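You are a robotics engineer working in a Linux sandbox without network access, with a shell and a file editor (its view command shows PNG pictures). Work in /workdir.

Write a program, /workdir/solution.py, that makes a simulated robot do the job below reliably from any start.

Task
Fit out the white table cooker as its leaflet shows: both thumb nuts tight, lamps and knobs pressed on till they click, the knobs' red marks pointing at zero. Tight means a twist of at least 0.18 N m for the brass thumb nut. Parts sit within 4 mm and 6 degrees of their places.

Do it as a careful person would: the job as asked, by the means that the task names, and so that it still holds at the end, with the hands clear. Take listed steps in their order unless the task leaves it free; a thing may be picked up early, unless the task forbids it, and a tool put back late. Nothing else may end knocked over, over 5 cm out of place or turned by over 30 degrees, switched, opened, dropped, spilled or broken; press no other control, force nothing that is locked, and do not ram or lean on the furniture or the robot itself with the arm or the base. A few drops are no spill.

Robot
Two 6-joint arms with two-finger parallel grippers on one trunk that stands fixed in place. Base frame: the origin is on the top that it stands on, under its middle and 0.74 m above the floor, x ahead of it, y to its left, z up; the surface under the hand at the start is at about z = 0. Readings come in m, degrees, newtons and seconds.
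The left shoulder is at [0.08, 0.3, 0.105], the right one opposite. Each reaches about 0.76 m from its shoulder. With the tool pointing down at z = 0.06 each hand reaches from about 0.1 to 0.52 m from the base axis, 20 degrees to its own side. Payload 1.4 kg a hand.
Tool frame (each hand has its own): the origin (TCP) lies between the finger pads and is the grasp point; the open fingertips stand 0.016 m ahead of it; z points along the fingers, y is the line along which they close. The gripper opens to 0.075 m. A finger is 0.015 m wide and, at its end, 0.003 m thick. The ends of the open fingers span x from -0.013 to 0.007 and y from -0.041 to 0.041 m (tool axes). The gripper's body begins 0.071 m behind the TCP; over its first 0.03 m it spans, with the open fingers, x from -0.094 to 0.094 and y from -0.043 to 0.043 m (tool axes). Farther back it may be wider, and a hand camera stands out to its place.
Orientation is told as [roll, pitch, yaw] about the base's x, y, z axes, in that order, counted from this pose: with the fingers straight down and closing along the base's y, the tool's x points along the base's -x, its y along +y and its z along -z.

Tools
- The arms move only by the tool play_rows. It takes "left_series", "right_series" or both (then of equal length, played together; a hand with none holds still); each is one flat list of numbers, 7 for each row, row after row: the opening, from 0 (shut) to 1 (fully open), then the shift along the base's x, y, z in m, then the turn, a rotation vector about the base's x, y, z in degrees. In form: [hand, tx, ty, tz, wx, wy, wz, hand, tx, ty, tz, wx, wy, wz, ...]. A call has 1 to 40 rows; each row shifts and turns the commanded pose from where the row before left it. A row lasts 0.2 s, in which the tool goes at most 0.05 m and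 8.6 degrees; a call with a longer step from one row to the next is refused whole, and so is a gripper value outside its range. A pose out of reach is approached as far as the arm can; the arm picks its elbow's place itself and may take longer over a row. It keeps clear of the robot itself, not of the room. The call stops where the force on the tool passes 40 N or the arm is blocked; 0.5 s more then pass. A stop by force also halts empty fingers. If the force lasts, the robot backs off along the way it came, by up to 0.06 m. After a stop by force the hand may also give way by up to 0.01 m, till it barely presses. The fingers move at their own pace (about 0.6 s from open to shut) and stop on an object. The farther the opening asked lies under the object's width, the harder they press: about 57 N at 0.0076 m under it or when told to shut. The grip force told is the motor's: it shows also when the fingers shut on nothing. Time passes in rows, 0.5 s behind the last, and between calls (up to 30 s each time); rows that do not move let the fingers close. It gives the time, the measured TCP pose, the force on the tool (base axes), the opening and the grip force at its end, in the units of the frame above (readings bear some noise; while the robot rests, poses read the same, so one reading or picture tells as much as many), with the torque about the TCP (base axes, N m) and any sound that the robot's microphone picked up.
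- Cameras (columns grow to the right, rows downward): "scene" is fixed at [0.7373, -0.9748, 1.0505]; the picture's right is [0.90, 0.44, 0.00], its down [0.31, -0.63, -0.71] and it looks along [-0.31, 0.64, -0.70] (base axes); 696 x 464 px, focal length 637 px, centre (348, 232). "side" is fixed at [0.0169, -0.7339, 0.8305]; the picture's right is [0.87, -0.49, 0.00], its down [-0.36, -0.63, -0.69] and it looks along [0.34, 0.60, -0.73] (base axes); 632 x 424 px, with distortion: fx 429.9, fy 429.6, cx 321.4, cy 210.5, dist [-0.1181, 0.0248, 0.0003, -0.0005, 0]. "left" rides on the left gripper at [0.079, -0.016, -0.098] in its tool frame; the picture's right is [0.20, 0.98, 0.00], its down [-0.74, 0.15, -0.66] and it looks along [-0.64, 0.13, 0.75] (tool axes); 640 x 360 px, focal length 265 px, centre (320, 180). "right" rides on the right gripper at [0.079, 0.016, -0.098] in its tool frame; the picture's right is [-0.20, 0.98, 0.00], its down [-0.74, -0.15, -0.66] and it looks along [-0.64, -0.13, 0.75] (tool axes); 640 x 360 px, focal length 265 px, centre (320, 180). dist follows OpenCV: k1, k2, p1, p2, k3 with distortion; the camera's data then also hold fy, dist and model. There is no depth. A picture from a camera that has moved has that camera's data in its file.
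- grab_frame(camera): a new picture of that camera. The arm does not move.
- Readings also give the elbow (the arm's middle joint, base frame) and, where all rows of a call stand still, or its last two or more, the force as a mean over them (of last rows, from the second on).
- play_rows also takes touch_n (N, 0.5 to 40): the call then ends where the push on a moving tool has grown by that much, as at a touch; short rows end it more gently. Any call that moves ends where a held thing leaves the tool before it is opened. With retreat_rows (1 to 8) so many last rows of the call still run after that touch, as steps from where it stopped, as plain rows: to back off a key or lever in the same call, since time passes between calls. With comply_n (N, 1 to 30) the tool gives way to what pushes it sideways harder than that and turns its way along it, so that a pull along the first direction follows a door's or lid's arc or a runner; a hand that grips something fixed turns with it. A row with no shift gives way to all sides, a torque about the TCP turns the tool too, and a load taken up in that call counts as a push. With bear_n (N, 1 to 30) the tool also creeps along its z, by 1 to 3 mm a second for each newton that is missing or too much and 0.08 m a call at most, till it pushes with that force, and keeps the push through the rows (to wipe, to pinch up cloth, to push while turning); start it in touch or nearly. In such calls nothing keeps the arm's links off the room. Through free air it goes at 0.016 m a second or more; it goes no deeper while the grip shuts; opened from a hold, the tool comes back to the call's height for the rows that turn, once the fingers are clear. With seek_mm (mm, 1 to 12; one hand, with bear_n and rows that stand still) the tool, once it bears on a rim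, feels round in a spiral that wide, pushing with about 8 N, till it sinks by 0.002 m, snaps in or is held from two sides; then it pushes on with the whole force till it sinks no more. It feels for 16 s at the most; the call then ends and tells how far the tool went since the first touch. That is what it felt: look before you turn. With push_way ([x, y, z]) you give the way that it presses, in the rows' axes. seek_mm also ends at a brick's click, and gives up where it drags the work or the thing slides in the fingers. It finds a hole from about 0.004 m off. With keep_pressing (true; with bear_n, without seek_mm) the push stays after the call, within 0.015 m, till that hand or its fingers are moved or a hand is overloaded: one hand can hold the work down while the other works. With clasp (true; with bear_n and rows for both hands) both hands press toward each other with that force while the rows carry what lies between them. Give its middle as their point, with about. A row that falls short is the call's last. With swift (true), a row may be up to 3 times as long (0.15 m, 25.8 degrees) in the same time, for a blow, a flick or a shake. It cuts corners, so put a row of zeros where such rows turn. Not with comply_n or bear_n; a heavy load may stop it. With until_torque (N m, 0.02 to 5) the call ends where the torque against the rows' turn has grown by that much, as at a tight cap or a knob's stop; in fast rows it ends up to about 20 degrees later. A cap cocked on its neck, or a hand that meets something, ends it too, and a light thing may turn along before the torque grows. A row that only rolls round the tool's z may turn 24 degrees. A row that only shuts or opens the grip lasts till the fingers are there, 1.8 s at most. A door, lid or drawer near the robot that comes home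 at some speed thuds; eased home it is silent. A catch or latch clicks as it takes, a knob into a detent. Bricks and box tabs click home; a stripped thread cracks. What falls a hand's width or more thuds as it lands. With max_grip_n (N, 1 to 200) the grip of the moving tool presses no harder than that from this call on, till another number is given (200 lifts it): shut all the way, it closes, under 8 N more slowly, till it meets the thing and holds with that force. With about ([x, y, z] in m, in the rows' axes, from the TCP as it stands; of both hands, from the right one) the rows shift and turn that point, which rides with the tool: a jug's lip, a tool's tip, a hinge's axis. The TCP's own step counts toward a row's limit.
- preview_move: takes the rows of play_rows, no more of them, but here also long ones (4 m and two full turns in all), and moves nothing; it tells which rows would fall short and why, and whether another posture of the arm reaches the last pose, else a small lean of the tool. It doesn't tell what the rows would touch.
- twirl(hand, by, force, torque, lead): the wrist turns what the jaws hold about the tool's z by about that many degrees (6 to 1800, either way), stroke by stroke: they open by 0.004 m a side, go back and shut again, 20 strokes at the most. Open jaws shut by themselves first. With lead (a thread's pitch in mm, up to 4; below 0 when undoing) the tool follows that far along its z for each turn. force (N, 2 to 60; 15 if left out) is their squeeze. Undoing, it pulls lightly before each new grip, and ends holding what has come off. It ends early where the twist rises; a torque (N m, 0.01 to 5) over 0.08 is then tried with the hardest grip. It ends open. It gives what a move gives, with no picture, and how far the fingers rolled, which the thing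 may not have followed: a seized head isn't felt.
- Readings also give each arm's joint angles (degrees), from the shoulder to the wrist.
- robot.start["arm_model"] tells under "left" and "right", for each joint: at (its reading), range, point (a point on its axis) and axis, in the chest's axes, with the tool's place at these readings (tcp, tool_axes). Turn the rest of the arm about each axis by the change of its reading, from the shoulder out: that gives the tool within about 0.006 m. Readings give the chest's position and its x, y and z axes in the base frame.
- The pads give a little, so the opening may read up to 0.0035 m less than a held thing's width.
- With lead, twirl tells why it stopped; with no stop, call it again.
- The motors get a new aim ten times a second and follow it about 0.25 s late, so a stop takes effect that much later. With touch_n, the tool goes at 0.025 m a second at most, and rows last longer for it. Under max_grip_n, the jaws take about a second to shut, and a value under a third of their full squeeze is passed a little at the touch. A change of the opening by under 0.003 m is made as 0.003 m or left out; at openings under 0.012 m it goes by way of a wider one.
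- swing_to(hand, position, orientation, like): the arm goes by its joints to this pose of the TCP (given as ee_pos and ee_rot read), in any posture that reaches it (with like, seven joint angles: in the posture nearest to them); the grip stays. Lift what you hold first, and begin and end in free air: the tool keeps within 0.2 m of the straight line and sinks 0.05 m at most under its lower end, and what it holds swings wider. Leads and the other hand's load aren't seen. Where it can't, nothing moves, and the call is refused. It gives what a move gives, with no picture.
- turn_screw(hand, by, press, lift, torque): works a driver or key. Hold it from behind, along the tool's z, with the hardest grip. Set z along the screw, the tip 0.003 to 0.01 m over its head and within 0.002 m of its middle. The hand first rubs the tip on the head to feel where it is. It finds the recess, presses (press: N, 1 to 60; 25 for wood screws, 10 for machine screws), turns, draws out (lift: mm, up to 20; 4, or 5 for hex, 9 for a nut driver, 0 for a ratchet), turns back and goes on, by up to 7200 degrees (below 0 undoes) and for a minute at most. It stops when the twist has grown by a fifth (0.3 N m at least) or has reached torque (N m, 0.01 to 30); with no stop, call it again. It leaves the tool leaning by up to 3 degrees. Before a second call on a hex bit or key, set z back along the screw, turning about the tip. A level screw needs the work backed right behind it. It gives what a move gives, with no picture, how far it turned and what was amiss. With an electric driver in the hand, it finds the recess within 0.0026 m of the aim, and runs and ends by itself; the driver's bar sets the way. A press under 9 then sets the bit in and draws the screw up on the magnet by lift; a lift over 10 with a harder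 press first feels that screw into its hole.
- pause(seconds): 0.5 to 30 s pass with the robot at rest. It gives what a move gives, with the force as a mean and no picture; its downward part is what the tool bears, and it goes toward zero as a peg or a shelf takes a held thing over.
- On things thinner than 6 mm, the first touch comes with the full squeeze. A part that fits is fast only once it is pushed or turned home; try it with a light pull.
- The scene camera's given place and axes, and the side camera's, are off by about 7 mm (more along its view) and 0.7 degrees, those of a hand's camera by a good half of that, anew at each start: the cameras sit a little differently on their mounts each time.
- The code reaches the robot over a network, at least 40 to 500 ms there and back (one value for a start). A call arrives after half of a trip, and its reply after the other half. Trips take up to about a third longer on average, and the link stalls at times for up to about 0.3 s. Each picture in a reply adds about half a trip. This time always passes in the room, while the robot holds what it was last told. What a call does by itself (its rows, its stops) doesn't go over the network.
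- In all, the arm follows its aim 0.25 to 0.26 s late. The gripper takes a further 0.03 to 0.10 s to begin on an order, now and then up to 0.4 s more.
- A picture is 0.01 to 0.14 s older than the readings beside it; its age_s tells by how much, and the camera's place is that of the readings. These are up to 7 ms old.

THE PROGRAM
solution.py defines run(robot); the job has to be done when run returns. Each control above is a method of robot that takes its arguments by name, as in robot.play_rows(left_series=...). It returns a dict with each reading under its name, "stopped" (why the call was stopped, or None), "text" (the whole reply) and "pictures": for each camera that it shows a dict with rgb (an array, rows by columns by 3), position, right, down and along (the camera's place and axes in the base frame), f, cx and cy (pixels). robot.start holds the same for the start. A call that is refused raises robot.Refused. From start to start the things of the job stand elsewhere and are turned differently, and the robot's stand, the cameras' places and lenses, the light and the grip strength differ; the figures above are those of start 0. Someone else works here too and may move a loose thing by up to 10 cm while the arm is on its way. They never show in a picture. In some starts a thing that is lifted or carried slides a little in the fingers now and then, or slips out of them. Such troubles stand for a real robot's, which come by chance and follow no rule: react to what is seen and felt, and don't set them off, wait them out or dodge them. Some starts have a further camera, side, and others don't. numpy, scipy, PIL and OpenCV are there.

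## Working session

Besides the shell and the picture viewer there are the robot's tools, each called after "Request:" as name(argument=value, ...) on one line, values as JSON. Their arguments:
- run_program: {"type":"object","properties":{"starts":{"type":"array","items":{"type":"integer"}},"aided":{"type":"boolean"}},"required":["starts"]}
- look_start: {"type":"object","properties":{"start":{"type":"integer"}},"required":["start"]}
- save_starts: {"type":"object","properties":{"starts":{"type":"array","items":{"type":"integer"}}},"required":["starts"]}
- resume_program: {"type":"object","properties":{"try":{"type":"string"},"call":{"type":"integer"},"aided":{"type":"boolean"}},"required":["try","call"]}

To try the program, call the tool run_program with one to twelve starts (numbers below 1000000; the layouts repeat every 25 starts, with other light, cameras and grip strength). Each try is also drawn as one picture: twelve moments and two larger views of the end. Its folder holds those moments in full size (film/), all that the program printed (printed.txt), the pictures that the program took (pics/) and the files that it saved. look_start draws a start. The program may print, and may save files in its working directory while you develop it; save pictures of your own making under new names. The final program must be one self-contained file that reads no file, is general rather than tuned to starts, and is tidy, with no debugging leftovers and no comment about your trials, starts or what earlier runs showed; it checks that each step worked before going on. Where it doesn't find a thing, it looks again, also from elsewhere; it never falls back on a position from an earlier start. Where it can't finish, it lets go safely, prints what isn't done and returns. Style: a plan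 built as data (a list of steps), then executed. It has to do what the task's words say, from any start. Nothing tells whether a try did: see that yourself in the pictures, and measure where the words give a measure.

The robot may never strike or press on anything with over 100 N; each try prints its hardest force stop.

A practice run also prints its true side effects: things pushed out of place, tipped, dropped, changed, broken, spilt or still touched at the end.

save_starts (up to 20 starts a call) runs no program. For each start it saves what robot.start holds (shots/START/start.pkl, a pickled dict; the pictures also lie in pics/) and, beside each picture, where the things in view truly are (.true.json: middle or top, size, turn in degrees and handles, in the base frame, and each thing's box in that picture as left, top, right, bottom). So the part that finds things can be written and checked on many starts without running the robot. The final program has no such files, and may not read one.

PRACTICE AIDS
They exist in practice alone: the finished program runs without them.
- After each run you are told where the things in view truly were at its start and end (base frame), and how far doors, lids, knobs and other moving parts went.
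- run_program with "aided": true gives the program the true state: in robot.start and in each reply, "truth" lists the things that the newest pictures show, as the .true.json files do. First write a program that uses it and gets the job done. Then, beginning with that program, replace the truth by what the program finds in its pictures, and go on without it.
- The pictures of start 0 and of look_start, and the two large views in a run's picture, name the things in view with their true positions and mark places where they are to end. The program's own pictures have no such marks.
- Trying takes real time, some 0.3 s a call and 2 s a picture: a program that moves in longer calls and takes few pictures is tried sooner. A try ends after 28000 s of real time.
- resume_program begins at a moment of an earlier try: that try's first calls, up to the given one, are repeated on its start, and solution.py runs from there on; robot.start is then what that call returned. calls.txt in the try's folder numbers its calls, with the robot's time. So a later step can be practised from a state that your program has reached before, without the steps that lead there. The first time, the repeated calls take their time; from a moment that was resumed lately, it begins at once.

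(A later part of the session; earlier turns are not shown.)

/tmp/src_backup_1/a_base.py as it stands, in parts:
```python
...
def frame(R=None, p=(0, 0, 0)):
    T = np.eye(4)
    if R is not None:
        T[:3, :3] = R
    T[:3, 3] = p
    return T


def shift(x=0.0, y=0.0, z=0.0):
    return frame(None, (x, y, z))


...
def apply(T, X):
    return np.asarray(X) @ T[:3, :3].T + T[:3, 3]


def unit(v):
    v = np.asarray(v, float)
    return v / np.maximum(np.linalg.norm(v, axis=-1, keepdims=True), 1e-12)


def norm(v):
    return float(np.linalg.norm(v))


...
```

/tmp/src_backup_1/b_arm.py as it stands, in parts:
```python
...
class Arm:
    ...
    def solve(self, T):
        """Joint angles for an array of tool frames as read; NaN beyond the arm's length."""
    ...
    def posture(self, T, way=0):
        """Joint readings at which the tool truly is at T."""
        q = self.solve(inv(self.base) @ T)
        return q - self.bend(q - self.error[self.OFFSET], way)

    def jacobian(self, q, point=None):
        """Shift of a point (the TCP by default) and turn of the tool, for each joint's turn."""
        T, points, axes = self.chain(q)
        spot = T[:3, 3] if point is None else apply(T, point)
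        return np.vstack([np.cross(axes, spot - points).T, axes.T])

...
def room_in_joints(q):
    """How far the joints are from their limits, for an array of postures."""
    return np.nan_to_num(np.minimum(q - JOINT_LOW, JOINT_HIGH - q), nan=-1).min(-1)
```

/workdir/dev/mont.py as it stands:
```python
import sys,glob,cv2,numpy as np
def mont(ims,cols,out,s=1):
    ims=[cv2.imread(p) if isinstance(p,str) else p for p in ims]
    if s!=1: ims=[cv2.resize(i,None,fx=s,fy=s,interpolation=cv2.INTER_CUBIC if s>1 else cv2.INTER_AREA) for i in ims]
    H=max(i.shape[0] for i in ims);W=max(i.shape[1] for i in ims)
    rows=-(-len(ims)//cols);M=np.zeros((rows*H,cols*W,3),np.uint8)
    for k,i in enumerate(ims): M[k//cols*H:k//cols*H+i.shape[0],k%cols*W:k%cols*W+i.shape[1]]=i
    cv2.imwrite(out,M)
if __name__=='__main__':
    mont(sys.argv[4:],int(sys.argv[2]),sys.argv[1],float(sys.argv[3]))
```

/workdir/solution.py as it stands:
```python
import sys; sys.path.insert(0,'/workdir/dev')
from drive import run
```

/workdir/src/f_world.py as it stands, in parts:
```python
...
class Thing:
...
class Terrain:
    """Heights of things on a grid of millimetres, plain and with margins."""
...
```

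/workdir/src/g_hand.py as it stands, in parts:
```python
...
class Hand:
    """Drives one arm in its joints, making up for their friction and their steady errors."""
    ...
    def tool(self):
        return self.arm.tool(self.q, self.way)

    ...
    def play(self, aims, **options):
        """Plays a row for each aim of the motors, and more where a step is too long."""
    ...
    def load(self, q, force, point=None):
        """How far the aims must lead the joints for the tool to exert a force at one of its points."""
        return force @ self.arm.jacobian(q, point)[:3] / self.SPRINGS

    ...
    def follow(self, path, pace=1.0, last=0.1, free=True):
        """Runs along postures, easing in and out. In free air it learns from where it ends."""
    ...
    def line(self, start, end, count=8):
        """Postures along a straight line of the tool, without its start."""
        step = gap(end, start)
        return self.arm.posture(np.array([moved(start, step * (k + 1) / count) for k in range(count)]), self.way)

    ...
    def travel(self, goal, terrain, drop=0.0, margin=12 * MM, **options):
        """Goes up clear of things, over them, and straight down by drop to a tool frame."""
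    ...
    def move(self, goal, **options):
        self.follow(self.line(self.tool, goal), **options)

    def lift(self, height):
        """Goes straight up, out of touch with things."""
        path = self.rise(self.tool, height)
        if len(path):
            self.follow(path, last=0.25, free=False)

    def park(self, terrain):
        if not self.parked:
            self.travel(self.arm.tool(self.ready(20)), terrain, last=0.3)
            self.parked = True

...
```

```bash
cd /workdir; for s in 52 61 69 51 67 57; do echo == $s; awk '/=====/{p=($0~/knob|lamp|nut|panel/)} p' runs/013_start$s/trace.txt | grep -a "=====\| seen \| push \|CHECK" | cut -c1-75 | awk '/ push /{n++; if(n%5==1||n%5==0)print; next} {print}' | head -30; done 2>&1 | cut -c1-80 | head -190
```

```text
== 52
 172 ===== 12 control panel
 185 seen [1.7 -0.2 -2.8 | -0.5 -1.9 -0.1] high -5.3 -0.4 early 0
 188 CHECK control panel [0.8 -3.6 0.0 | -0.9 -0.2 -0.0]
 188 ===== 15 orange lamp
 329 ===== 18 left knob
 339 seen [-0.9 0.8 10.7 | -0.1 -0.6 0.7] high 10.5 10.9 early 0
 341 push 6 [-1.3 0.9 10.5 | -0.0 -0.9 0.7] [-1.1, 0.9, 5.8] {} t: 695.5 le
 345 push 30 [-5.2 1.2 1.9 | 0.7 0.4 0.5] [-1.6, 1.0, 27.8] {} t: 700.5 lef
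 349 seen [-0.1 0.8 10.3 | 0.8 -3.7 -0.2] high 9.2 11.4 early 0
 351 push 6 [-0.2 0.7 9.7 | 0.7 -3.3 -0.1] [-0.3, 0.9, 9.9] {} t: 721.6 lef
 361 seen [0.7 -0.7 10.9 | -0.5 -0.9 -0.2] high 10.6 11.2 early 0
 363 push 6 [-0.5 -2.0 10.9 | -0.6 -1.0 -0.4] [0.1, -0.1, 8.6] {} t: 734.7 
 364 push 12 [-1.3 -2.6 10.2 | -0.5 -0.8 -0.5] [0.1, -0.9, 12.5] {} t: 736.
 371 seen [1.7 0.1 11.3 | 0.8 -3.8 -1.1] high 10.1 12.4 early 0
 373 push 6 [1.0 0.0 10.2 | 0.8 -3.5 -1.0] [-0.8, 0.4, 11.2] {} t: 760.8 le
 374 push 12 [0.8 -0.4 9.7 | 0.8 -3.4 -1.1] [-0.1, -0.2, 17.6] {} t: 762.0 
 383 seen [1.9 -0.6 11.4 | -0.3 -1.0 0.0] high 11.1 11.7 early 0
 386 push 12 [-0.1 -2.7 10.5 | -0.5 -1.1 -0.2] [1.2, -0.8, 13.9] {} t: 775.
 387 push 18 [-0.5 -2.4 9.7 | -0.4 -0.9 -0.2] [-0.8, 0.9, 18.9] {} t: 776.6
 393 seen [2.7 -0.5 11.9 | -0.2 -3.2 -1.4] high 10.9 12.8 early 0
 396 push 12 [1.3 -0.6 10.3 | -0.0 -2.7 -1.3] [-0.7, -1.2, 18.1] {} t: 801.
 397 push 18 [0.4 -0.2 8.8 | 0.3 -2.3 -1.3] [-1.0, 0.0, 23.1] {} t: 802.6 l
 405 seen [1.4 0.6 1.4 | 1.2 -1.7 0.4] high 0.8 2.0 early 0
 409 push 18 [-0.5 -0.6 -1.8 | 1.4 -1.5 -0.0] [-0.5, 0.2, 18.7] {} t: 815.6
 410 push 24 [-2.3 0.2 -4.0 | 1.6 -1.1 0.0] [-0.4, 0.0, 24.4] {} t: 816.8 l
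 415 seen [1.8 1.7 0.4 | 2.3 -4.2 0.2] high -1.0 1.8 early 0
 419 push 18 [1.1 1.1 -2.2 | 2.9 -2.9 -0.3] [-3.6, 1.4, 23.1] {} t: 841.7 l
 420 push 24 [-0.9 2.3 -8.3 | 3.6 -1.7 -0.4] [-4.6, 0.8, 27.6] {} t: 843.2 
 427 seen [4.3 2.2 10.1 | -0.3 -0.6 0.1] high 9.9 10.3 early 0
 432 push 24 [2.9 2.8 6.8 | -0.2 -0.1 -0.0] [-0.9, -0.2, 22.5] {} t: 856.5 
== 61
 142 ===== 12 control panel
 153 seen [1.3 -1.4 -2.5 | -0.3 -1.3 -0.2] high -4.0 -1.0 early 0
 156 CHECK control panel [0.6 -3.8 -0.1 | -0.7 -0.2 -0.2]
 168 seen [0.9 -0.3 -2.5 | -0.4 -2.0 0.3] high -4.5 -0.6 early 0
 171 CHECK control panel [0.1 -2.4 -0.2 | -0.9 -0.1 0.3]
 171 ===== 17 right knob
 205 seen [0.4 1.0 0.1 | 0.6 -0.3 0.4] high -0.1 0.3 early 0
 207 push 6 [0.2 0.9 -0.4 | 0.5 -0.3 0.4] [0.9, -0.1, 8.3] {} t: 365.2 left
 211 push 30 [-4.6 -0.6 -11.7 | -0.2 1.1 0.4] [-0.2, 1.7, 29.0] {} t: 370.4
 216 seen [-2.8 0.1 6.1 | -0.5 0.3 -0.3] high 5.9 6.2 early 0
 218 push 6 [-3.1 -0.0 5.9 | -0.4 0.3 -0.3] [0.3, 1.1, 6.6] {} t: 377.6 lef
 222 push 30 [-6.9 -1.7 -4.3 | -1.2 1.8 -0.2] [0.1, 0.3, 28.4] {} t: 382.9 
 227 seen [-0.4 -0.5 8.6 | -0.9 -1.0 -0.0] high 8.2 9.0 early 0
 229 push 6 [-0.9 -0.1 7.8 | -1.0 -1.0 0.1] [0.1, 0.7, 5.3] {} t: 389.8 lef
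 233 push 30 [-5.0 -1.6 -2.6 | -1.7 0.5 0.2] [0.9, 1.0, 29.5] {} t: 395.1 l
 238 seen [-2.7 0.6 6.0 | -0.4 -0.1 0.0] high 5.9 6.1 early 0
 240 push 6 [-3.6 -0.4 4.8 | -0.3 -0.1 0.0] [-0.6, 1.2, 4.9] {} t: 401.9 le
 244 push 30 [-6.7 -2.0 -5.3 | -1.0 1.3 0.1] [-0.7, 0.5, 29.6] {} t: 407.4 
 249 seen [-3.1 -0.1 6.4 | -0.7 0.2 0.7] high 6.2 6.6 early 0
 251 push 6 [-3.7 -1.1 5.1 | -0.9 0.0 0.6] [0.2, 0.0, 5.8] {} t: 414.3 left
 255 push 30 [-7.2 -3.0 -4.8 | -1.6 1.3 0.7] [-0.2, 0.0, 28.5] {} t: 419.5 
 260 seen [-2.9 0.3 6.5 | -0.4 0.2 -0.3] high 6.4 6.7 early 0
 262 push 6 [-3.4 0.2 5.0 | -0.6 0.2 -0.3] [1.0, -0.9, 7.5] {} t: 426.4 lef
 266 push 30 [-6.8 -2.0 -5.3 | -1.4 1.6 -0.2] [0.7, -0.1, 28.8] {} t: 431.6
 271 seen [-0.3 0.2 8.7 | -0.6 -0.6 -1.6] high 8.4 8.9 early 0
 273 push 6 [-0.8 -0.1 7.8 | -0.8 -0.5 -1.6] [-0.6, 0.1, 5.4] {} t: 438.7 l
 277 push 30 [-3.8 -2.3 -2.7 | -1.5 0.9 -1.6] [1.9, 0.7, 28.5] {} t: 443.9 
 282 seen [-2.7 -0.2 6.3 | -0.2 0.3 -0.8] high 6.2 6.4 early 0
 284 push 6 [-3.3 -1.1 4.9 | -0.4 0.4 -0.8] [-0.6, -0.4, 4.7] {} t: 450.8 l
 288 push 30 [-6.0 -1.9 -5.4 | -1.2 1.6 -0.6] [0.1, 0.3, 29.1] {} t: 456.1 
== 69
 213 ===== 12 control panel
 226 seen [0.3 0.3 -1.7 | -0.1 -2.2 0.2] high -3.0 -0.3 early 0
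 229 CHECK control panel [-0.4 -3.6 -0.0 | -0.8 -0.2 0.1]
 239 seen [0.6 0.5 -2.0 | 0.2 -1.1 0.0] high -3.4 -0.6 early 0
 242 CHECK control panel [0.0 -3.3 -0.1 | -0.4 -0.2 -0.0]
 253 seen [-0.6 0.7 -1.9 | 0.1 -1.4 -0.1] high -3.2 -0.7 early 0
 256 CHECK control panel [0.8 3.0 0.1 | 0.4 -0.3 -0.1]
 266 seen [-0.5 0.4 -3.0 | 0.1 -2.0 -0.2] high -4.7 -1.3 early 0
 269 CHECK control panel [0.8 3.0 0.0 | 0.3 -0.2 -0.0]
 280 seen [0.1 -0.6 -2.3 | -0.1 -1.8 -0.1] high -3.2 -1.3 early 0
 283 CHECK control panel [-0.7 -4.1 0.1 | -0.8 -0.3 -0.1]
 293 seen [0.0 -0.3 -2.4 | -0.2 -1.5 -0.0] high -3.4 -1.3 early 0
 296 CHECK control panel [-0.1 -4.1 -0.1 | -0.5 -0.1 -0.1]
 306 seen [-0.9 -0.1 -2.7 | 0.1 0.0 0.0] high -3.2 -2.2 early 0
 309 CHECK control panel [-1.3 -4.5 -0.2 | -0.7 -0.0 -0.0]
 320 seen [0.0 -0.9 13.7 | -0.1 -0.8 -0.1] high 13.3 14.1 early 0
 322 seen [-0.6 2.3 -2.8 | -0.1 -1.9 -0.3] high -3.8 -1.8 early 0
 325 CHECK control panel [0.7 4.9 0.0 | 0.2 -0.2 -0.1]
 346 seen [-0.2 -0.6 9.2 | -1.4 -0.4 0.0] high 4.6 13.8 early 0
 348 seen [0.3 1.0 -2.0 | -0.3 -5.6 0.1] high -5.1 1.1 early 0
 351 CHECK control panel [-0.8 3.3 -0.2 | 0.4 -0.0 -0.0]
 360 ===== 17 right knob
 371 seen [0.4 -0.9 1.1 | -0.5 -0.4 -0.0] high 0.9 1.3 early 0
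 373 push 6 [-0.1 -0.3 -0.7 | -0.3 -0.4 -0.1] [0.7, -0.2, 8.3] {} t: 848.2 
 383 seen [-0.3 -0.7 -0.1 | 0.1 -0.1 -0.1] high -0.2 -0.1 early 0
 385 push 6 [-0.7 -0.2 -1.8 | 0.4 -0.2 -0.2] [1.5, -1.9, 6.5] {} t: 862.2 l
 386 push 12 [-0.5 1.2 -3.9 | 0.6 -0.2 -0.3] [-0.9, -0.4, 12.5] {} t: 863.5
 395 seen [-2.4 -0.3 6.3 | -0.4 -0.3 -0.0] high 6.1 6.4 early 0
 398 push 12 [-3.5 -0.1 3.3 | -0.1 -0.4 -0.3] [1.7, -2.0, 10.2] {} t: 877.3
 399 push 18 [-5.5 0.9 1.4 | 0.3 -0.3 -0.4] [0.7, -0.4, 17.1] {} t: 878.6 l
== 51
  66 ===== 12 control panel
  76 seen [-0.3 1.9 13.4 | -0.4 -0.7 0.1] high 12.0 14.8 early 0
  79 seen [-0.0 0.5 -2.6 | -0.1 -1.5 -0.0] high -3.5 -1.7 early 0
  82 CHECK control panel [-0.0 3.4 -0.1 | 0.5 -0.0 0.0]
  82 ===== 13 right thumb nut
 104 seen [-0.4 -0.3 2.1 | -1.3 -1.5 -0.2] high 1.7 2.6 early 0
 123 CHECK right thumb nut [-0.1 0.2 -0.0 | -0.0 -0.0 -0.1]
 123 ===== 15 orange lamp
 168 seen [-1.8 -10.3 2.4 | -21.5 3.4 -3.7] high -2.3 3.9 early 6
 170 push 6 [-1.5 -7.0 -6.7 | -20.1 3.5 -3.5] [0.6, -1.1, 3.9] {} t: 492.4 
 174 push 30 [-4.7 -3.6 -17.9 | -18.7 4.5 -3.4] [-0.4, -0.2, 28.4] {} t: 49
 179 seen [0.0 0.0 8.8 | -2.9 1.3 0.6] high 8.4 9.2 early 6
 181 push 6 [0.1 1.8 7.4 | -2.5 1.3 0.6] [-1.9, 0.4, 4.7] {} t: 507.0 left_
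 185 push 30 [-3.1 5.2 -2.8 | -1.3 2.5 0.6] [-0.7, -0.6, 26.7] {} t: 512.5 
 190 seen [-0.7 -1.0 8.2 | 0.0 0.2 -0.1] high 8.2 8.2 early 6
 192 push 6 [-0.3 0.7 7.2 | 0.3 0.1 -0.1] [0.5, -1.2, 5.7] {} t: 520.2 left
 196 push 30 [-5.2 -5.2 -9.4 | 1.5 1.2 -1.2] [-1.6, -1.6, 25.6] {} t: 525.8
 201 seen [-2.7 -9.3 -1.3 | -6.6 2.3 0.3] high -2.4 -0.5 early 6
 203 push 6 [-3.5 -6.3 -4.9 | -5.7 2.5 0.3] [-1.7, 0.4, 3.1] {} t: 533.5 le
 207 push 30 [-8.1 -3.8 -15.8 | -4.0 3.7 0.1] [-2.8, 0.4, 27.6] {} t: 539.3
 212 seen [0.7 0.3 -3.9 | 0.2 0.2 -0.0] high -3.9 -3.8 early 6
 214 push 6 [-0.2 4.1 -6.0 | 1.0 0.3 0.0] [0.4, 0.1, 5.2] {} t: 547.2 left_
 218 push 30 [-4.8 6.6 -16.1 | 2.4 2.0 -0.2] [0.1, 0.7, 27.6] {} t: 552.8 l
 223 seen [-1.5 -1.3 -6.6 | 8.1 -3.4 -11.1] high -8.0 -5.6 early 6
 225 push 6 [-1.6 1.2 -8.6 | 8.7 -3.2 -11.1] [-0.7, -0.9, 4.6] {} t: 560.5 
 229 push 30 [-5.0 4.7 -18.0 | 10.2 -2.1 -11.6] [-0.4, -1.5, 28.0] {} t: 56
 234 seen [0.5 11.7 -3.3 | 3.4 1.3 6.8] high -3.8 -2.8 early 6
 236 push 6 [-1.0 13.2 -6.1 | 4.0 1.6 6.6] [-1.5, 0.2, 4.8] {} t: 574.2 lef
 240 push 30 [-6.3 16.4 -16.1 | 5.4 3.0 6.4] [-1.3, 0.2, 27.3] {} t: 579.7 
 245 seen [0.8 0.4 -0.0 | 0.7 -0.1 1.0] high -0.1 0.1 early 6
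== 67
  66 ===== 12 control panel
  82 seen [0.3 0.3 -0.9 | 0.4 -0.9 0.2] high -2.6 0.7 early 0
  85 CHECK control panel [0.1 -2.5 -0.2 | -0.8 -0.2 0.1]
  85 ===== 13 right thumb nut
 112 seen [-2.0 -1.2 11.2 | 0.2 -1.4 0.8] high 10.8 11.5 early 0
 123 CHECK right thumb nut [-1.5 0.1 -0.0 | -0.0 -0.0 0.8]
 123 ===== 15 orange lamp
 151 seen [0.1 1.7 -2.1 | 0.5 0.4 0.4] high -2.1 -2.0 early 6
 153 push 6 [-1.1 1.7 -9.4 | 0.4 1.1 0.4] [0.9, 0.2, 3.5] {} t: 591.5 left_
 157 push 30 [-4.0 4.1 -22.6 | 1.2 2.2 0.5] [1.5, 1.6, 29.3] {} t: 598.1 le
 162 seen [-0.1 1.2 0.0 | 0.5 0.5 0.2] high -0.1 0.1 early 6
 164 push 6 [-1.6 2.0 -8.6 | 0.9 1.6 -0.0] [1.2, -0.3, 3.8] {} t: 608.3 lef
 168 push 30 [-4.9 4.4 -22.6 | 1.1 3.1 -0.1] [0.2, 0.8, 26.8] {} t: 614.9 l
 173 seen [-0.2 2.2 -2.5 | 0.5 0.2 0.0] high -2.6 -2.5 early 6
 175 push 6 [-2.0 3.0 -9.7 | 0.7 1.1 -0.1] [-0.3, -0.5, 4.3] {} t: 624.8 le
 179 push 30 [-4.3 4.2 -23.5 | 0.9 2.7 -0.4] [1.3, -0.8, 26.9] {} t: 631.3 
 184 seen [-0.1 1.8 -1.7 | 0.5 0.0 0.0] high -1.7 -1.6 early 6
 186 push 6 [-1.5 3.1 -9.3 | 1.0 1.1 -0.3] [2.3, 1.1, 4.0] {} t: 641.4 left
 190 push 30 [-4.5 5.4 -21.9 | 1.2 2.5 -0.2] [0.5, 0.4, 28.5] {} t: 648.1 l
 195 seen [-0.5 1.6 -3.6 | 0.6 0.6 0.2] high -3.7 -3.5 early 6
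 197 push 6 [-1.9 2.7 -10.1 | 1.0 1.4 -0.0] [-1.2, -2.3, 3.9] {} t: 658.0 l
 201 push 30 [-4.5 6.5 -21.3 | 1.5 2.7 -0.2] [1.3, 0.5, 27.8] {} t: 664.5 l
 206 seen [-0.1 -1.6 6.9 | -1.2 -0.6 0.3] high 6.7 7.1 early 6
 208 push 6 [-1.6 -0.6 4.6 | -1.1 0.0 0.6] [-1.0, -2.3, 4.6] {} t: 674.5 le
 212 push 30 [-3.8 1.6 -7.7 | -1.1 1.7 0.8] [1.0, -0.4, 28.2] {} t: 680.9 l
 217 seen [1.6 1.1 7.0 | 0.2 -0.6 0.1] high 6.9 7.1 early 6
 219 push 6 [0.1 2.1 5.2 | 0.2 -0.1 0.4] [-1.6, -2.6, 3.6] {} t: 690.7 left
 223 push 30 [-2.1 5.2 -5.2 | 0.9 1.1 -0.1] [1.5, 1.5, 28.6] {} t: 697.1 le
 228 seen [-0.2 2.3 -0.4 | 0.2 -0.2 0.1] high -0.4 -0.3 early 6
 230 push 6 [-2.4 3.7 -8.5 | 0.7 1.4 -0.1] [1.9, -0.8, 3.4] {} t: 706.9 lef
== 57
  66 ===== 12 control panel
  76 seen [0.4 1.4 -2.5 | 0.4 -2.3 0.1] high -4.7 -0.3 early 0
  79 CHECK control panel [0.8 3.5 0.1 | 0.7 -0.3 0.1]
  98 seen [0.5 -0.7 -2.9 | -0.4 -2.7 -0.1] high -5.5 -0.3 early 0
 101 CHECK control panel [0.5 -3.9 -0.1 | -0.7 -0.2 0.1]
 107 ===== 13 right thumb nut
 132 seen [1.1 -2.1 10.5 | 0.0 -0.9 0.2] high 10.3 10.7 early 0
 151 CHECK right thumb nut [-1.3 -1.1 -0.1 | -0.0 0.0 -0.2]
 151 ===== 15 orange lamp
 171 seen [-0.6 1.9 -2.7 | 0.0 -0.2 0.4] high -2.8 -2.7 early 0
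 173 push 6 [-1.9 1.8 -4.1 | 0.1 0.0 0.5] [-0.1, -0.3, 5.8] {} t: 492.5 lef
 177 push 30 [-6.3 0.2 -14.8 | -0.7 1.4 0.6] [0.7, 1.0, 27.5] {} t: 497.4 l
 181 seen [-0.2 1.6 -3.0 | -1.2 -0.8 -0.5] high -3.2 -2.8 early 0
 183 push 6 [-0.8 1.7 -4.5 | -1.4 -0.6 -0.5] [-0.9, -1.3, 10.9] {} t: 518.1
 193 seen [-1.9 8.3 -3.8 | 5.4 1.5 -0.6] high -4.6 -3.2 early 0
 195 push 6 [-2.6 7.7 -5.1 | 5.2 1.7 -0.5] [1.4, 0.4, 5.2] {} t: 537.9 left
 196 push 12 [-4.2 7.5 -6.7 | 4.8 1.9 -0.4] [0.7, 0.1, 10.2] {} t: 539.1 le
 203 seen [-1.9 9.0 -3.5 | 6.4 0.7 -1.4] high -4.5 -2.8 early 0
 205 push 6 [-2.5 8.8 -5.4 | 6.2 0.8 -1.3] [-0.2, -0.2, 11.7] {} t: 563.4 l
 206 push 12 [-3.5 8.1 -6.9 | 5.7 1.3 -1.3] [-0.1, -0.6, 16.4] {} t: 564.6 
 215 seen [0.3 0.8 -2.7 | -0.2 -0.7 0.3] high -2.8 -2.6 early 0
 218 push 12 [0.6 -0.4 -5.1 | -0.5 -0.8 0.3] [2.1, 1.8, 11.9] {} t: 578.1 l
 219 push 18 [0.6 -0.7 -6.5 | -0.5 -1.0 0.3] [1.7, 1.4, 17.6] {} t: 579.3 l
 225 seen [1.3 1.4 -3.0 | 1.2 -2.1 -0.5] high -3.3 -2.7 early 0
 228 push 12 [1.1 0.3 -5.9 | 0.8 -1.8 -0.3] [-1.1, 0.3, 16.4] {} t: 603.5 l
 229 push 18 [0.0 -0.9 -8.3 | 0.5 -1.4 -0.4] [0.8, 0.3, 23.2] {} t: 604.7 l
 237 seen [-0.7 -1.5 12.5 | -0.8 -1.4 0.7] high 12.3 12.7 early 0
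 241 push 18 [-1.6 -4.7 9.2 | -1.3 -1.4 0.8] [1.4, 1.3, 18.2] {} t: 618.0 l
 242 push 24 [-3.4 -6.3 6.3 | -1.5 -1.2 0.7] [0.6, 0.5, 22.9] {} t: 619.3 l
 247 seen [0.1 -1.6 12.8 | -0.3 -3.8 0.7] high 12.2 13.2 early 0
```

```bash
cd /workdir; cat > dev/exp14.py <<'EOF'
from lib import *
import lib,traceback
def run(robot):
    rng=np.random.default_rng(int(os.getcwd().split('start')[-1]));out=[]
    hands=[Hand(robot,n) for n in HANDS[::-1]]
    T=Terrain([Thing(BENCH, shift(0.65, z=0.06)), Thing(STAND, np.eye(4))])
    for h in hands: h.park(T)
    for h in hands:
      for tilt in (0,30):
        try:
            while True:
                R=rot(unit(np.r_[rng.normal(size=2),0])*tilt*DEG)@rot(EZ*rng.uniform(-2,2))@DOWN
                G=frame(R,(0.325,h.side*0.098,0.03))
                if abs(R[2,1])<.1 and room_in_joints(h.arm.posture(np.array([G,shift(z=.05)@G,shift(z=-.02)@G]))).min()>3*DEG: break
            h.opening=0
            h.travel(shift(z=.02)@G,T)
            tip=np.array([0,0,.015])
            z=.03
            for k in range(12):
                z-=.006;G[2,3]=z;h.move(G,free=False)
                if h.tool[2,3]-z>.0045: break
            G[2,3]=h.tool[2,3]+.0005
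            h.lift(.03)
            P=lambda: apply(h.tool,tip)
            c=apply(G,tip)
            def arc(q,pt):
                J=h.arm.jacobian(q,tip)[:3];return J[:,1]/-J[2,1],-1/J[2,1]
            def miss(pt):
                d,_=arc(h.q,pt);e=P()-pt;return (e+d*e[2])[:2]
            def hover(pt,up=.004):
                q=h.arm.posture(shift(*(pt-c))@G,h.way);q[1]-=up*arc(q,pt)[1];return h.arm.tool(q,h.way)
            def down(base,pt,depth=.005):
                a=base.copy();d=(P()[2]-pt[2]+depth)*arc(h.q,pt)[1]
                res=[]
                for s in (.45,.75,1):
                    b=a.copy();b[1]=h.q[1]+h.bias[1]+h.FRICTION[1]+d*s;res.append(b)
                return res
            def ring(pt):
                J=h.arm.jacobian(h.q,tip)[:3];d,_=arc(h.q,pt);Jl=(J+d[:,None]*J[2])[:2]
                dq=np.zeros(6);dq[3:5]=np.linalg.solve(Jl[:,3:5],-miss(pt))
                base=h.q+h.bias+dq;w=np.array([0,0,0,1,1,0])*DEG
                return [base+w*a for a in (1.3,-1.0,.75,-.55,.35,-.15)],base,dq
            for S in rng.permutation(['A','B0','B1','C','D','E']):
                off=np.zeros(2);h.move(shift(z=.03)@G,free=False)
                for k in range(9):
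                    pt=c+np.r_[rng.uniform(-1.5,1.5,2)*MM,0];rec=dict(S=str(S),k=k,tilt=tilt,side=h.side)
                    aim=pt+np.r_[off,0]
                    if S=='A':
                        g=shift(*(aim-c))@G
                        h.move(shift(z=.021)@g,free=False,last=.3);h.move(shift(z=-.0085)@g,free=False)
                    elif S in('B0','B1','C') or k==0:
                        g=hover(aim if S[0]=='B' else pt)
                        h.follow(np.vstack([h.line(h.tool,shift(z=.025)@g),h.line(shift(z=.025)@g,g)]),free=False)
                        rec['hover']=miss(pt);rec['hz']=P()[2]-pt[2]
                        if S=='C': rows,base,dq=ring(aim);h.play(rows+down(base,pt))
                        else: h.play(down(h.sent if S=='B0' else h.q+h.bias,pt))
                    elif S=='D':
                        a=h.q+h.bias;a[1]-=h.FRICTION[1]+.008*arc(h.q,pt)[1];h.play([a,a])
                        rec['hover']=miss(pt);rec['hz']=P()[2]-pt[2]
                        rows,base,dq=ring(aim);h.play(rows+down(base,pt))
                    elif S=='E':
                        F=(1.5,2.5,3.5,4.5)[k%4];rec['F']=F;rec['before']=(P()-pt)[:2]
                        q=h.arm.posture(shift(*(pt-c))@G,h.way)+h.bias+h.load(h.q,-3.5*EZ,tip)
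                        h.play([q+h.load(h.q,F*np.array([np.cos(a),np.sin(a),0]),tip) for a in np.arange(9)*np.pi/4])
                        rec['out']=(P()-pt)
                        h.play([q+h.load(h.q,F*(1-i/20)*np.array([np.cos(i*np.pi/3),np.sin(i*np.pi/3),0]),tip) for i in range(1,21)])
                    e=(P()-pt);rec.update(e=e,off=off.copy(),f=h.reply[h.name+'_contact_force'],head=h.q[0]);out.append(rec)
                    if S!='E' and not(S=='D' and k==0): off-=e[:2]*max(.3,1/(k+1.5))
            h.lift(.04)
        except Exception: traceback.print_exc(file=sys.stdout)
      h.park(T)
      pickle.dump(out,open('exp.pkl','wb'))
EOF
cat solution.py; sed -i 's/from drive import run/from exp14 import run/' solution.py; cat solution.py
```

```text
import sys; sys.path.insert(0,'/workdir/dev')
from drive import run
import sys; sys.path.insert(0,'/workdir/dev')
from exp14 import run
```

Request:
run_program(starts=[51,52,53,56])

```text
start 51: the program ran to its end; ended at 703 s after 356 calls; force stops 2, the hardest at 40 N; side effects: none; picture: runs/014_start51/film.png
truly, at the start (base frame, m): table cooker pan middle [0.346, 0.056, 0.027], turned 90.0 degrees; support spring middle [0.398, -0.417, 0.007], turned 174.0 degrees; support spring middle [0.355, -0.347, 0.018], turned -158.0 degrees; support spring middle [0.431, -0.298, 0.018], turned 26.0 degrees; cooker element middle [0.229, -0.295, 0.023], turned 180.0 degrees; energy regulator middle [0.462, 0.465, 0.032], turned -52.0 degrees; support spring middle [0.493, -0.343, 0.007], turned 88.0 degrees; support spring middle [0.357, -0.202, 0.018], turned -101.0 degrees; support spring middle [0.358, -0.29, 0.018], turned 177.0 degrees; cooker element middle [0.229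, 0.38, 0.023], turned 180.0 degrees; energy regulator middle [0.454, 0.401, 0.032], turned -170.0 degrees; porcelain terminal block middle [0.456, 0.304, 0.018], turned 90.0 degrees; suppressor capacitor middle [0.275, 0.513, 0.008], turned -2.0 degrees; control panel middle [0.14, 0.016, 0.026], turned 86.0 degrees; brass thumb nut middle [0.406, 0.304, 0.015], turned 150.0 degrees; control knob middle [0.381, 0.404, 0.017], turned 90.0 degrees
truly, at the end (base frame, m): table cooker pan middle [0.346, 0.056, 0.027], turned 90.0 degrees; support spring middle [0.398, -0.417, 0.007], turned 174.0 degrees; support spring middle [0.355, -0.347, 0.018], turned -158.0 degrees; support spring middle [0.431, -0.298, 0.018], turned 26.0 degrees; cooker element middle [0.229, -0.295, 0.023], turned 180.0 degrees; energy regulator middle [0.462, 0.465, 0.032], turned -52.0 degrees; support spring middle [0.493, -0.343, 0.007], turned 88.0 degrees; support spring middle [0.357, -0.202, 0.018], turned -101.0 degrees; support spring middle [0.358, -0.29, 0.018], turned 177.0 degrees; cooker element middle [0.229, 0.38, 0.023], turned 180.0 degrees; energy regulator middle [0.454, 0.401, 0.032], turned -170.0 degrees; porcelain terminal block middle [0.456, 0.304, 0.018], turned 90.0 degrees; suppressor capacitor middle [0.275, 0.513, 0.008], turned -2.0 degrees; control panel middle [0.14, 0.016, 0.026], turned 86.0 degrees; brass thumb nut middle [0.406, 0.304, 0.015], turned 150.0 degrees; control knob middle [0.381, 0.404, 0.017], turned 90.0 degrees
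Traceback (most recent call last):
  File "/workdir/dev/exp14.py", line 50, in run
    h.move(shift(z=.021)@g,free=False,last=.3);h.move(shift(z=-.0085)@g,free=False)
                                               ~~~~~~^^^^^^^^^^^^^^^^^^^^^^^^^^^^^^
  File "/workdir/src/g_hand.py", line 194, in move
    self.follow(self.line(self.tool, goal), **options)
    ~~~~~~~~~~~^^^^^^^^^^^^^^^^^^^^^^^^^^^^^^^^^^^^^^^
  File "/workdir/src/g_hand.py", line 132, in follow
    self.play(aims)
    ~~~~~~~~~^^^^^^
  File "/workdir/src/g_hand.py", line 100, in play
    raise Trouble(f"the {self.name} arm was stopped: {self.reply['stopped']}")
lib.Trouble: the right arm was stopped: stopped in row 3 (right hand): the force on the tool passed its limit at 40 N (the readings are from after the stop); the commanded pose is now the measured one
Traceback (most recent call last):
  File "/workdir/dev/exp14.py", line 50, in run
    h.move(shift(z=.021)@g,free=False,last=.3);h.move(shift(z=-.0085)@g,free=False)
                                               ~~~~~~^^^^^^^^^^^^^^^^^^^^^^^^^^^^^^
  File "/workdir/src/g_hand.py", line 194, in move
    self.follow(self.line(self.tool, goal), **options)
    ~~~~~~~~~~~^^^^^^^^^^^^^^^^^^^^^^^^^^^^^^^^^^^^^^^
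  File "/workdir/src/g_hand.py", line 132, in follow
    self.play(aims)
    ~~~~~~~~~^^^^^^
  File "/workdir/src/g_hand.py", line 100, in play
    raise Trouble(f"the {self.name} arm was stopped: {self.reply['stopped']}")
lib.Trouble: the left arm was stopped: stopped in row 3 (left hand): the force on the tool passed its limit at 40 N (the readings are from after the stop); the commanded pose is now the measured one

start 52: the program ran to its end; ended at 852 s after 480 calls; force stops 0; side effects: none; picture: runs/014_start52/film.png
truly, at the start (base frame, m): table cooker pan middle [0.326, -0.01, 0.027], turned 90.0 degrees; support spring middle [0.46, -0.434, 0.018], turned 17.0 degrees; support spring middle [0.486, -0.239, 0.01], turned 45.0 degrees; support spring middle [0.404, -0.236, 0.01], turned 44.0 degrees; cooker element middle [0.229, -0.345, 0.023], turned 180.0 degrees; energy regulator middle [0.469, 0.433, 0.032], turned -150.0 degrees; support spring middle [0.467, -0.336, 0.018], turned -89.0 degrees; support spring middle [0.348, -0.377, 0.018], turned 158.0 degrees; support spring middle [0.485, -0.392, 0.01], turned -46.0 degrees; cooker element middle [0.229, 0.33, 0.023], turned 180.0 degrees; energy regulator middle [0.449, 0.328, 0.032], turned 90.0 degrees; porcelain terminal block middle [0.486, 0.24, 0.016], turned 166.0 degrees; suppressor capacitor middle [0.407, 0.248, 0.019], turned 90.0 degrees; control panel middle [0.131, -0.01, 0.026], turned 90.0 degrees; brass thumb nut middle [0.359, 0.244, 0.015], turned -90.0 degrees; control knob middle [0.392, 0.348, 0.017], turned 130.0 degrees
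truly, at the end (base frame, m): table cooker pan middle [0.326, -0.01, 0.027], turned 90.0 degrees; support spring middle [0.46, -0.434, 0.018], turned 17.0 degrees; support spring middle [0.486, -0.239, 0.01], turned 45.0 degrees; support spring middle [0.404, -0.236, 0.01], turned 44.0 degrees; cooker element middle [0.229, -0.345, 0.023], turned 180.0 degrees; energy regulator middle [0.469, 0.433, 0.032], turned -150.0 degrees; support spring middle [0.467, -0.336, 0.018], turned -89.0 degrees; support spring middle [0.348, -0.377, 0.018], turned 158.0 degrees; support spring middle [0.485, -0.392, 0.01], turned -46.0 degrees; cooker element middle [0.229, 0.33, 0.023], turned 180.0 degrees; energy regulator middle [0.449, 0.328, 0.032], turned 90.0 degrees; porcelain terminal block middle [0.486, 0.24, 0.016], turned 166.0 degrees; suppressor capacitor middle [0.407, 0.248, 0.019], turned 90.0 degrees; control panel middle [0.131, -0.01, 0.026], turned 90.0 degrees; brass thumb nut middle [0.359, 0.244, 0.015], turned -90.0 degrees; control knob middle [0.392, 0.348, 0.017], turned 130.0 degrees

start 53: the program ran to its end; ended at 678 s after 402 calls; force stops 3, the hardest at 40 N; side effects: none; picture: runs/014_start53/film.png
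truly, at the start (base frame, m): table cooker pan middle [0.333, 0.004, 0.027], turned 90.0 degrees; support spring middle [0.311, -0.455, 0.01], turned -78.0 degrees; support spring middle [0.212, -0.455, 0.01], turned -12.0 degrees; support spring middle [0.425, -0.33, 0.018], turned -44.0 degrees; cooker element middle [0.229, -0.345, 0.023], turned 180.0 degrees; energy regulator middle [0.449, 0.402, 0.032], turned 90.0 degrees; support spring middle [0.408, -0.442, 0.018], turned -12.0 degrees; support spring middle [0.361, -0.306, 0.018], turned 96.0 degrees; support spring middle [0.353, -0.463, 0.007], turned 2.0 degrees; cooker element middle [0.229, 0.33, 0.023], turned 180.0 degrees; energy regulator middle [0.449, 0.328, 0.032], turned 90.0 degrees; porcelain terminal block middle [0.456, 0.254, 0.018], turned 90.0 degrees; suppressor capacitor middle [0.407, 0.248, 0.019], turned 90.0 degrees; control panel middle [0.134, -0.002, 0.026], turned 90.0 degrees; brass thumb nut middle [0.359, 0.244, 0.015], turned -90.0 degrees; control knob middle [0.381, 0.354, 0.017], turned 90.0 degrees
truly, at the end (base frame, m): table cooker pan middle [0.333, 0.004, 0.027], turned 90.0 degrees; support spring middle [0.311, -0.455, 0.01], turned -78.0 degrees; support spring middle [0.212, -0.455, 0.01], turned -12.0 degrees; support spring middle [0.425, -0.33, 0.018], turned -44.0 degrees; cooker element middle [0.229, -0.345, 0.023], turned 180.0 degrees; energy regulator middle [0.449, 0.402, 0.032], turned 90.0 degrees; support spring middle [0.408, -0.442, 0.018], turned -12.0 degrees; support spring middle [0.361, -0.306, 0.018], turned 96.0 degrees; support spring middle [0.353, -0.463, 0.007], turned 2.0 degrees; cooker element middle [0.229, 0.33, 0.023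], turned 180.0 degrees; energy regulator middle [0.449, 0.328, 0.032], turned 90.0 degrees; porcelain terminal block middle [0.456, 0.254, 0.018], turned 90.0 degrees; suppressor capacitor middle [0.407, 0.248, 0.019], turned 90.0 degrees; control panel middle [0.134, -0.002, 0.026], turned 90.0 degrees; brass thumb nut middle [0.359, 0.244, 0.015], turned -90.0 degrees; control knob middle [0.381, 0.354, 0.017], turned 90.0 degrees
eback (most recent call last):
  File "/workdir/dev/exp14.py", line 50, in run
    h.move(shift(z=.021)@g,free=False,last=.3);h.move(shift(z=-.0085)@g,free=False)
                                               ~~~~~~^^^^^^^^^^^^^^^^^^^^^^^^^^^^^^
  File "/workdir/src/g_hand.py", line 194, in move
    self.follow(self.line(self.tool, goal), **options)
    ~~~~~~~~~~~^^^^^^^^^^^^^^^^^^^^^^^^^^^^^^^^^^^^^^^
  File "/workdir/src/g_hand.py", line 132, in follow
    self.play(aims)
    ~~~~~~~~~^^^^^^
  File "/workdir/src/g_hand.py", line 100, in play
    raise Trouble(f"the {self.name} arm was stopped: {self.reply['stopped']}")
lib.Trouble: the right arm was stopped: stopped in row 3 (right hand): the force on the tool passed its limit at 40 N (the readings are from after the stop); the commanded pose is now the measured one
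Traceback (most recent call last):
  File "/workdir/dev/exp14.py", line 50, in run
    h.move(shift(z=.021)@g,free=False,last=.3);h.move(shift(z=-.0085)@g,free=False)
                                               ~~~~~~^^^^^^^^^^^^^^^^^^^^^^^^^^^^^^
  File "/workdir/src/g_hand.py", line 194, in move
    self.follow(self.line(self.tool, goal), **options)
    ~~~~~~~~~~~^^^^^^^^^^^^^^^^^^^^^^^^^^^^^^^^^^^^^^^
  File "/workdir/src/g_hand.py", line 132, in follow
    self.play(aims)
    ~~~~~~~~~^^^^^^
  File "/workdir/src/g_hand.py", line 100, in play
    raise Trouble(f"the {self.name} arm was stopped: {self.reply['stopped']}")
lib.Trouble: the left arm was stopped: stopped in row 3 (left hand): the force on the tool passed its limit at 40 N (the readings are from after the stop); the commanded pose is now the measured one
Traceback (most recent call last):
  File "/workdir/dev/exp14.py", line 50, in run
    h.move(shift(z=.021)@g,free=False,last=.3);h.move(shift(z=-.0085)@g,free=False)
                                               ~~~~~~^^^^^^^^^^^^^^^^^^^^^^^^^^^^^^
  File "/workdir/src/g_hand.py", line 194, in move
    self.follow(self.line(self.tool, goal), **options)
    ~~~~~~~~~~~^^^^^^^^^^^^^^^^^^^^^^^^^^^^^^^^^^^^^^^
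  File "/workdir/src/g_hand.py", line 132, in follow
    self.play(aims)
    ~~~~~~~~~^^^^^^
  File "/workdir/src/g_hand.py", line 100, in play
    raise Trouble(f"the {self.name} arm was stopped: {self.reply['stopped']}")
lib.Trouble: the left arm was stopped: stopped in row 3 (left hand): the force on the tool passed its limit at 40 N (the readings are from after the stop); the commanded pose is now the measured one

start 56: the program ran to its end; ended at 891 s after 481 calls; force stops 0; side effects: none; picture: runs/014_start56/film.png
truly, at the start (base frame, m): table cooker pan middle [0.326, -0.007, 0.027], turned 90.0 degrees; support spring middle [0.499, -0.394, 0.007], turned 91.0 degrees; support spring middle [0.438, -0.467, 0.007], turned -172.0 degrees; support spring middle [0.356, -0.375, 0.018], turned -102.0 degrees; cooker element middle [0.229, -0.345, 0.023], turned 180.0 degrees; energy regulator middle [0.486, 0.447, 0.028], turned 66.0 degrees; support spring middle [0.471, -0.468, 0.007], turned 174.0 degrees; support spring middle [0.437, -0.382, 0.018], turned -140.0 degrees; support spring middle [0.39, -0.467, 0.007], turned -174.0 degrees; cooker element middle [0.229, 0.33, 0.023], turned 180.0 degrees; energy regulator middle [0.439, 0.358, 0.032], turned 161.0 degrees; porcelain terminal block middle [0.456, 0.254, 0.018], turned 90.0 degrees; suppressor capacitor middle [0.407, 0.248, 0.019], turned 90.0 degrees; control panel middle [0.131, -0.01, 0.026], turned 90.0 degrees; brass thumb nut middle [0.359, 0.244, 0.015], turned -90.0 degrees; control knob middle [0.381, 0.354, 0.017], turned 90.0 degrees
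truly, at the end (base frame, m): table cooker pan middle [0.326, -0.007, 0.027], turned 90.0 degrees; support spring middle [0.499, -0.394, 0.007], turned 91.0 degrees; support spring middle [0.438, -0.467, 0.007], turned -172.0 degrees; support spring middle [0.356, -0.375, 0.018], turned -102.0 degrees; cooker element middle [0.229, -0.345, 0.023], turned 180.0 degrees; energy regulator middle [0.486, 0.447, 0.028], turned 66.0 degrees; support spring middle [0.471, -0.468, 0.007], turned 174.0 degrees; support spring middle [0.437, -0.382, 0.018], turned -140.0 degrees; support spring middle [0.39, -0.467, 0.007], turned -174.0 degrees; cooker element middle [0.229, 0.33, 0.023], turned 180.0 degrees; energy regulator middle [0.439, 0.358, 0.032], turned 161.0 degrees; porcelain terminal block middle [0.456, 0.254, 0.018], turned 90.0 degrees; suppressor capacitor middle [0.407, 0.248, 0.019], turned 90.0 degrees; control panel middle [0.131, -0.01, 0.026], turned 90.0 degrees; brass thumb nut middle [0.359, 0.244, 0.015], turned -90.0 degrees; control knob middle [0.381, 0.354, 0.017], turned 90.0 degrees
```

```bash
cd /workdir; cat > dev/e14.py <<'EOF'
import pickle,glob,sys,numpy as np
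np.set_printoptions(precision=2,suppress=True,linewidth=170)
R=[]
for d in sorted(glob.glob('/workdir/runs/%s_*'%sys.argv[1])):
    for r in pickle.load(open(d+'/exp.pkl','rb')): r['s']=d[-2:];R.append(r)
def rt(r,v): c,s=np.cos(r['head']),np.sin(r['head']);return np.array([c*v[0]+s*v[1],-s*v[0]+c*v[1]])*1e3
for S in sorted({r['S'] for r in R}):
    for name,sel in(('first',lambda r:r['k']==0),('later',lambda r:r['k']>=2)):
        A=[r for r in R if r['S']==S and sel(r)];E=np.array([rt(r,r['e']) for r in A]);n=np.linalg.norm(E,axis=1)
        s='%-3s %s n %3d mean %s rms %s med %.2f <1mm %.2f'%(S,name,len(A),E.mean(0),np.sqrt((E**2).mean(0)),np.median(n),(n<1).mean())
        if 'hover' in A[0] :
            H=np.array([rt(r,r['hover']) for r in A]);s+=' hover mean %s rms %s change mean %s sd %s hz %.1f+-%.1f'%(H.mean(0),np.sqrt((H**2).mean(0)),(E-H).mean(0),(E-H).std(0),np.mean([r['hz'] for r in A])*1e3,np.std([r['hz'] for r in A])*1e3)
        print(s,'z %.1f+-%.1f f %.1f'%(np.mean([r['e'][2] for r in A])*1e3,np.std([r['e'][2] for r in A])*1e3,np.mean([r['f'][2] for r in A])))
for F in (1.5,2.5,3.5,4.5):
    A=[r for r in R if r.get('F')==F]
    if A: print(F,'before',np.median([np.linalg.norm(r['before']) for r in A])*1e3,'out',np.sort([np.linalg.norm(r['out'][:2])*1e3 for r in A])[::3],'end',np.sort([np.linalg.norm(r['e'][:2])*1e3 for r in A])[::3])
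EOF
python3 dev/e14.py 014
```

```text
A   first n  16 mean [1.07 0.03] rms [2.25 1.3 ] med 1.99 <1mm 0.12 z -0.5+-0.3 f 8.2
A   later n  88 mean [ 0.27 -0.11] rms [0.76 0.97] med 0.92 <1mm 0.52 z -0.6+-0.3 f 8.2
B0  first n  14 mean [-0.43 -0.39] rms [0.99 1.  ] med 1.18 <1mm 0.36 hover mean [ 0.13 -0.4 ] rms [0.9  1.13] change mean [-0.55  0.02] sd [0.31 0.39] hz 4.2+-0.9 z -0.5+-0.3 f 4.6
B0  later n  98 mean [0.01 0.07] rms [0.72 1.13] med 1.15 <1mm 0.41 hover mean [0.68 0.07] rms [1.01 1.14] change mean [-0.67  0.  ] sd [0.42 0.37] hz 4.1+-1.0 z -0.4+-0.3 f 4.6
B1  first n  14 mean [-0.23  0.41] rms [1.63 1.22] med 1.97 <1mm 0.14 hover mean [0.18 0.1 ] rms [1.36 0.84] change mean [-0.4   0.31] sd [0.43 0.48] hz 4.4+-0.6 z -0.3+-0.3 f 3.4
B1  later n  98 mean [0.06 0.01] rms [1.   1.33] med 0.96 <1mm 0.53 hover mean [ 0.47 -0.18] rms [1.   1.16] change mean [-0.41  0.19] sd [0.59 0.58] hz 4.2+-0.9 z -0.4+-0.3 f 3.7
C   first n  14 mean [-0.48 -0.08] rms [0.97 0.98] med 1.31 <1mm 0.43 hover mean [0.23 0.16] rms [1.1  1.21] change mean [-0.71 -0.24] sd [0.91 1.3 ] hz 3.8+-0.6 z -0.3+-0.4 f 3.6
C   later n  98 mean [0.01 0.1 ] rms [0.61 0.57] med 0.65 <1mm 0.78 hover mean [0.8  0.17] rms [1.44 1.18] change mean [-0.79 -0.07] sd [1.27 1.06] hz 4.0+-0.9 z -0.3+-0.5 f 3.7
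D   first n  14 mean [-0.01  0.12] rms [1.23 1.13] med 1.35 <1mm 0.14 hover mean [ 0.33 -0.05] rms [1.11 0.8 ] change mean [-0.33  0.17] sd [0.41 0.56] hz 4.4+-1.0 z -0.3+-0.3 f 3.3
D   later n  98 mean [-0.06 -0.07] rms [0.63 0.49] med 0.71 <1mm 0.79 hover mean [-0.29 -0.01] rms [1.4  1.42] change mean [ 0.23 -0.06] sd [1.57 1.44] hz 5.8+-1.7 z 0.1+-1.1 f 3.7
E   first n  15 mean [-0.16 -0.29] rms [1.08 1.23] med 1.30 <1mm 0.27 hover mean [ 0.21 -0.27] rms [1.17 0.71] change mean [-0.38 -0.02] sd [0.33 0.77] hz 3.9+-0.6 z -0.4+-0.4 f 3.7
E   later n 105 mean [-1.02 -0.51] rms [4.72 3.18] med 4.56 <1mm 0.02 z -0.8+-1.0 f 3.3
1.5 before 5.196462674536353 out [1.18 2.85 3.79 4.15 4.68 5.44 6.42 7.44 8.3  8.79] end [0.8  2.65 3.34 4.15 4.33 4.63 4.99 6.62 7.69 8.64]
2.5 before 3.233566181373259 out [1.04 2.43 3.24 4.15 4.75 5.1  5.87 6.64 6.96 7.22] end [0.65 1.5  2.78 3.29 3.77 4.19 4.33 4.56 5.44 6.89]
3.5 before 4.410063217894807 out [ 0.81  2.44  5.31  6.51  7.18  7.91  8.35 11.04 11.51 13.  ] end [1.64 2.9  3.47 3.64 4.45 5.37 5.74 6.24 7.19 9.28]
4.5 before 5.354192403938797 out [ 1.97  3.83  4.75  7.16  8.87 12.19 15.01 16.29 17.29 18.86] end [0.46 2.95 3.4  3.91 4.36 5.49 6.02 6.44 9.19 9.73]
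```

```bash
cd /workdir; export OMP_NUM_THREADS=1; grep -a "track orange" runs/013_start67/trace.txt | head -8 | cut -c1-120; grep -a -B6 -A6 " 79[3-5] " runs/013_start51/trace.txt | cut -c1-130 | grep -a "push\|seen\|track\|stab"; cat > dev/t10.py <<'EOF'
from lib import *
E=[];D=[]
for f in sorted(glob.glob('/workdir/runs/01[123]_*/ck_00.pkl')):
    try: job=pickle.load(open(f,'rb'))[0]
    except Exception as e: print(f,e);continue
    for h in job.hands: E.append(h.arm.error);D.append(np.sqrt(np.diag(h.arm.doubt)))
E=np.array(E);D=np.array(D);print(len(E))
for n,s in(('off',Arm.OFFSET),('sag',Arm.SAG),('play',Arm.PLAY)): print(n,'mean',E[:,s].mean(0)/DEG,'sd',E[:,s].std(0)/DEG,'doubt',D[:,s].mean(0)/DEG)
EOF
python3 dev/t10.py
```

```text
 132 track orange lamp sup 0.86/0.83 n 56 mean 2.4 moved [0.4 -1.0 -0.0 | 0.1 0.0 0.6] #24
 136 track orange lamp sup 0.91/0.91 n 29 mean 1.2 moved [-0.4 0.7 -0.0 | 0.8 -0.0 -1.2] #25
 141 track orange lamp sup 0.85/0.86 n 73 mean 2.8 moved [1.3 -0.9 -0.0 | -0.0 0.0 -1.6] #26
 143 track orange lamp sup 0.85/0.85 n 35 mean 1.7 moved [-0.8 0.1 0.1 | 0.0 -0.0 -0.2] #27
 147 track orange lamp sup 0.86/0.80 n 14 mean 0.4 moved [0.4 0.1 0.4 | -0.7 0.2 -0.3] #28
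 149 track orange lamp sup 0.61/0.51 n 11 mean 0.8 moved [-0.2 0.2 -0.1 | 0.3 0.3 -0.1] #29
 151 track orange lamp sup 0.74/0.78 n 3 mean 2.4 moved [-0.1 -0.0 0.0 | 0.2 0.5 0.2] #30
 159 track orange lamp sup 0.83/0.83 n 3 mean 2.6 moved [-0.2 0.1 -0.0 | 0.2 0.3 0.1] #31
 789 stab 2 [0.7 -1.7 5.6 | 0.0 -0.6 -0.3] [-0.1, 0.2, 0.2]
 790 track orange lamp sup 0.56/0.56 n 13 mean 0.2 moved [0.3 -0.5 -0.0 | -0.6 -0.4 -0.1] #221
 790 seen [-0.2 -1.1 4.9 | -0.5 -0.8 -0.2] high 4.7 5.0 early 0
 792 push 6 [-3.5 -0.2 -2.6 | 0.1 0.5 -0.3] [-0.7, -0.4, 4.7] {} t: 1310.6 left_ee_pos: [0.3175, 0.3937, 0.1526] left_ee_rot: [0.1
 793 push 12 [-5.0 0.2 -5.1 | 0.2 1.1 -0.2] [0.8, 1.4, 10.2] {} t: 1312.0 left_ee_pos: [0.3176, 0.3937, 0.1526] left_ee_rot: [0.1,
 794 push 18 [-6.3 -0.0 -7.3 | 0.3 2.0 -0.2] [-0.6, -0.2, 16.6] {} t: 1313.3 left_ee_pos: [0.3175, 0.3937, 0.1526] left_ee_rot: [0
 795 push 24 [-7.2 -0.2 -9.2 | 0.2 2.4 -0.2] [-0.7, -1.5, 22.3] {} t: 1314.9 left_ee_pos: [0.3176, 0.3937, 0.1526] left_ee_rot: [0
 800 track orange lamp sup 0.78/0.82 n 10 mean -0.1 moved [0.2 0.1 0.3 | 0.1 0.1 0.4] #222
 800 track orange lamp sup 0.80/0.76 n 10 mean -0.2 moved [0.3 1.2 0.3 | 2.7 -0.0 -1.3] #223
 801 stab 0 [3.1 -2.7 13.7 | -1.0 -2.2 -0.2] [0.4, 0.7, 2.7]
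26
off mean [-0.074  0.291  0.248  0.443 -0.194  0.132] sd [0.424 0.323 0.999 1.747 1.211 2.175] doubt [1.927 0.06  0.154 0.069 0.011 0.166]
sag mean [ 0.     0.038 -0.     0.45   0.709  0.205] sd [0.    0.019 0.127 0.226 0.36  1.302] doubt [0.001 0.003 0.025 0.038 0.079 0.402]
play mean [-0.178 -0.05  -0.034 -0.013 -0.072 -0.029] sd [0.025 0.051 0.044 0.038 0.038 0.031] doubt [0.004 0.01  0.006 0.006 0.006 0.009]
```

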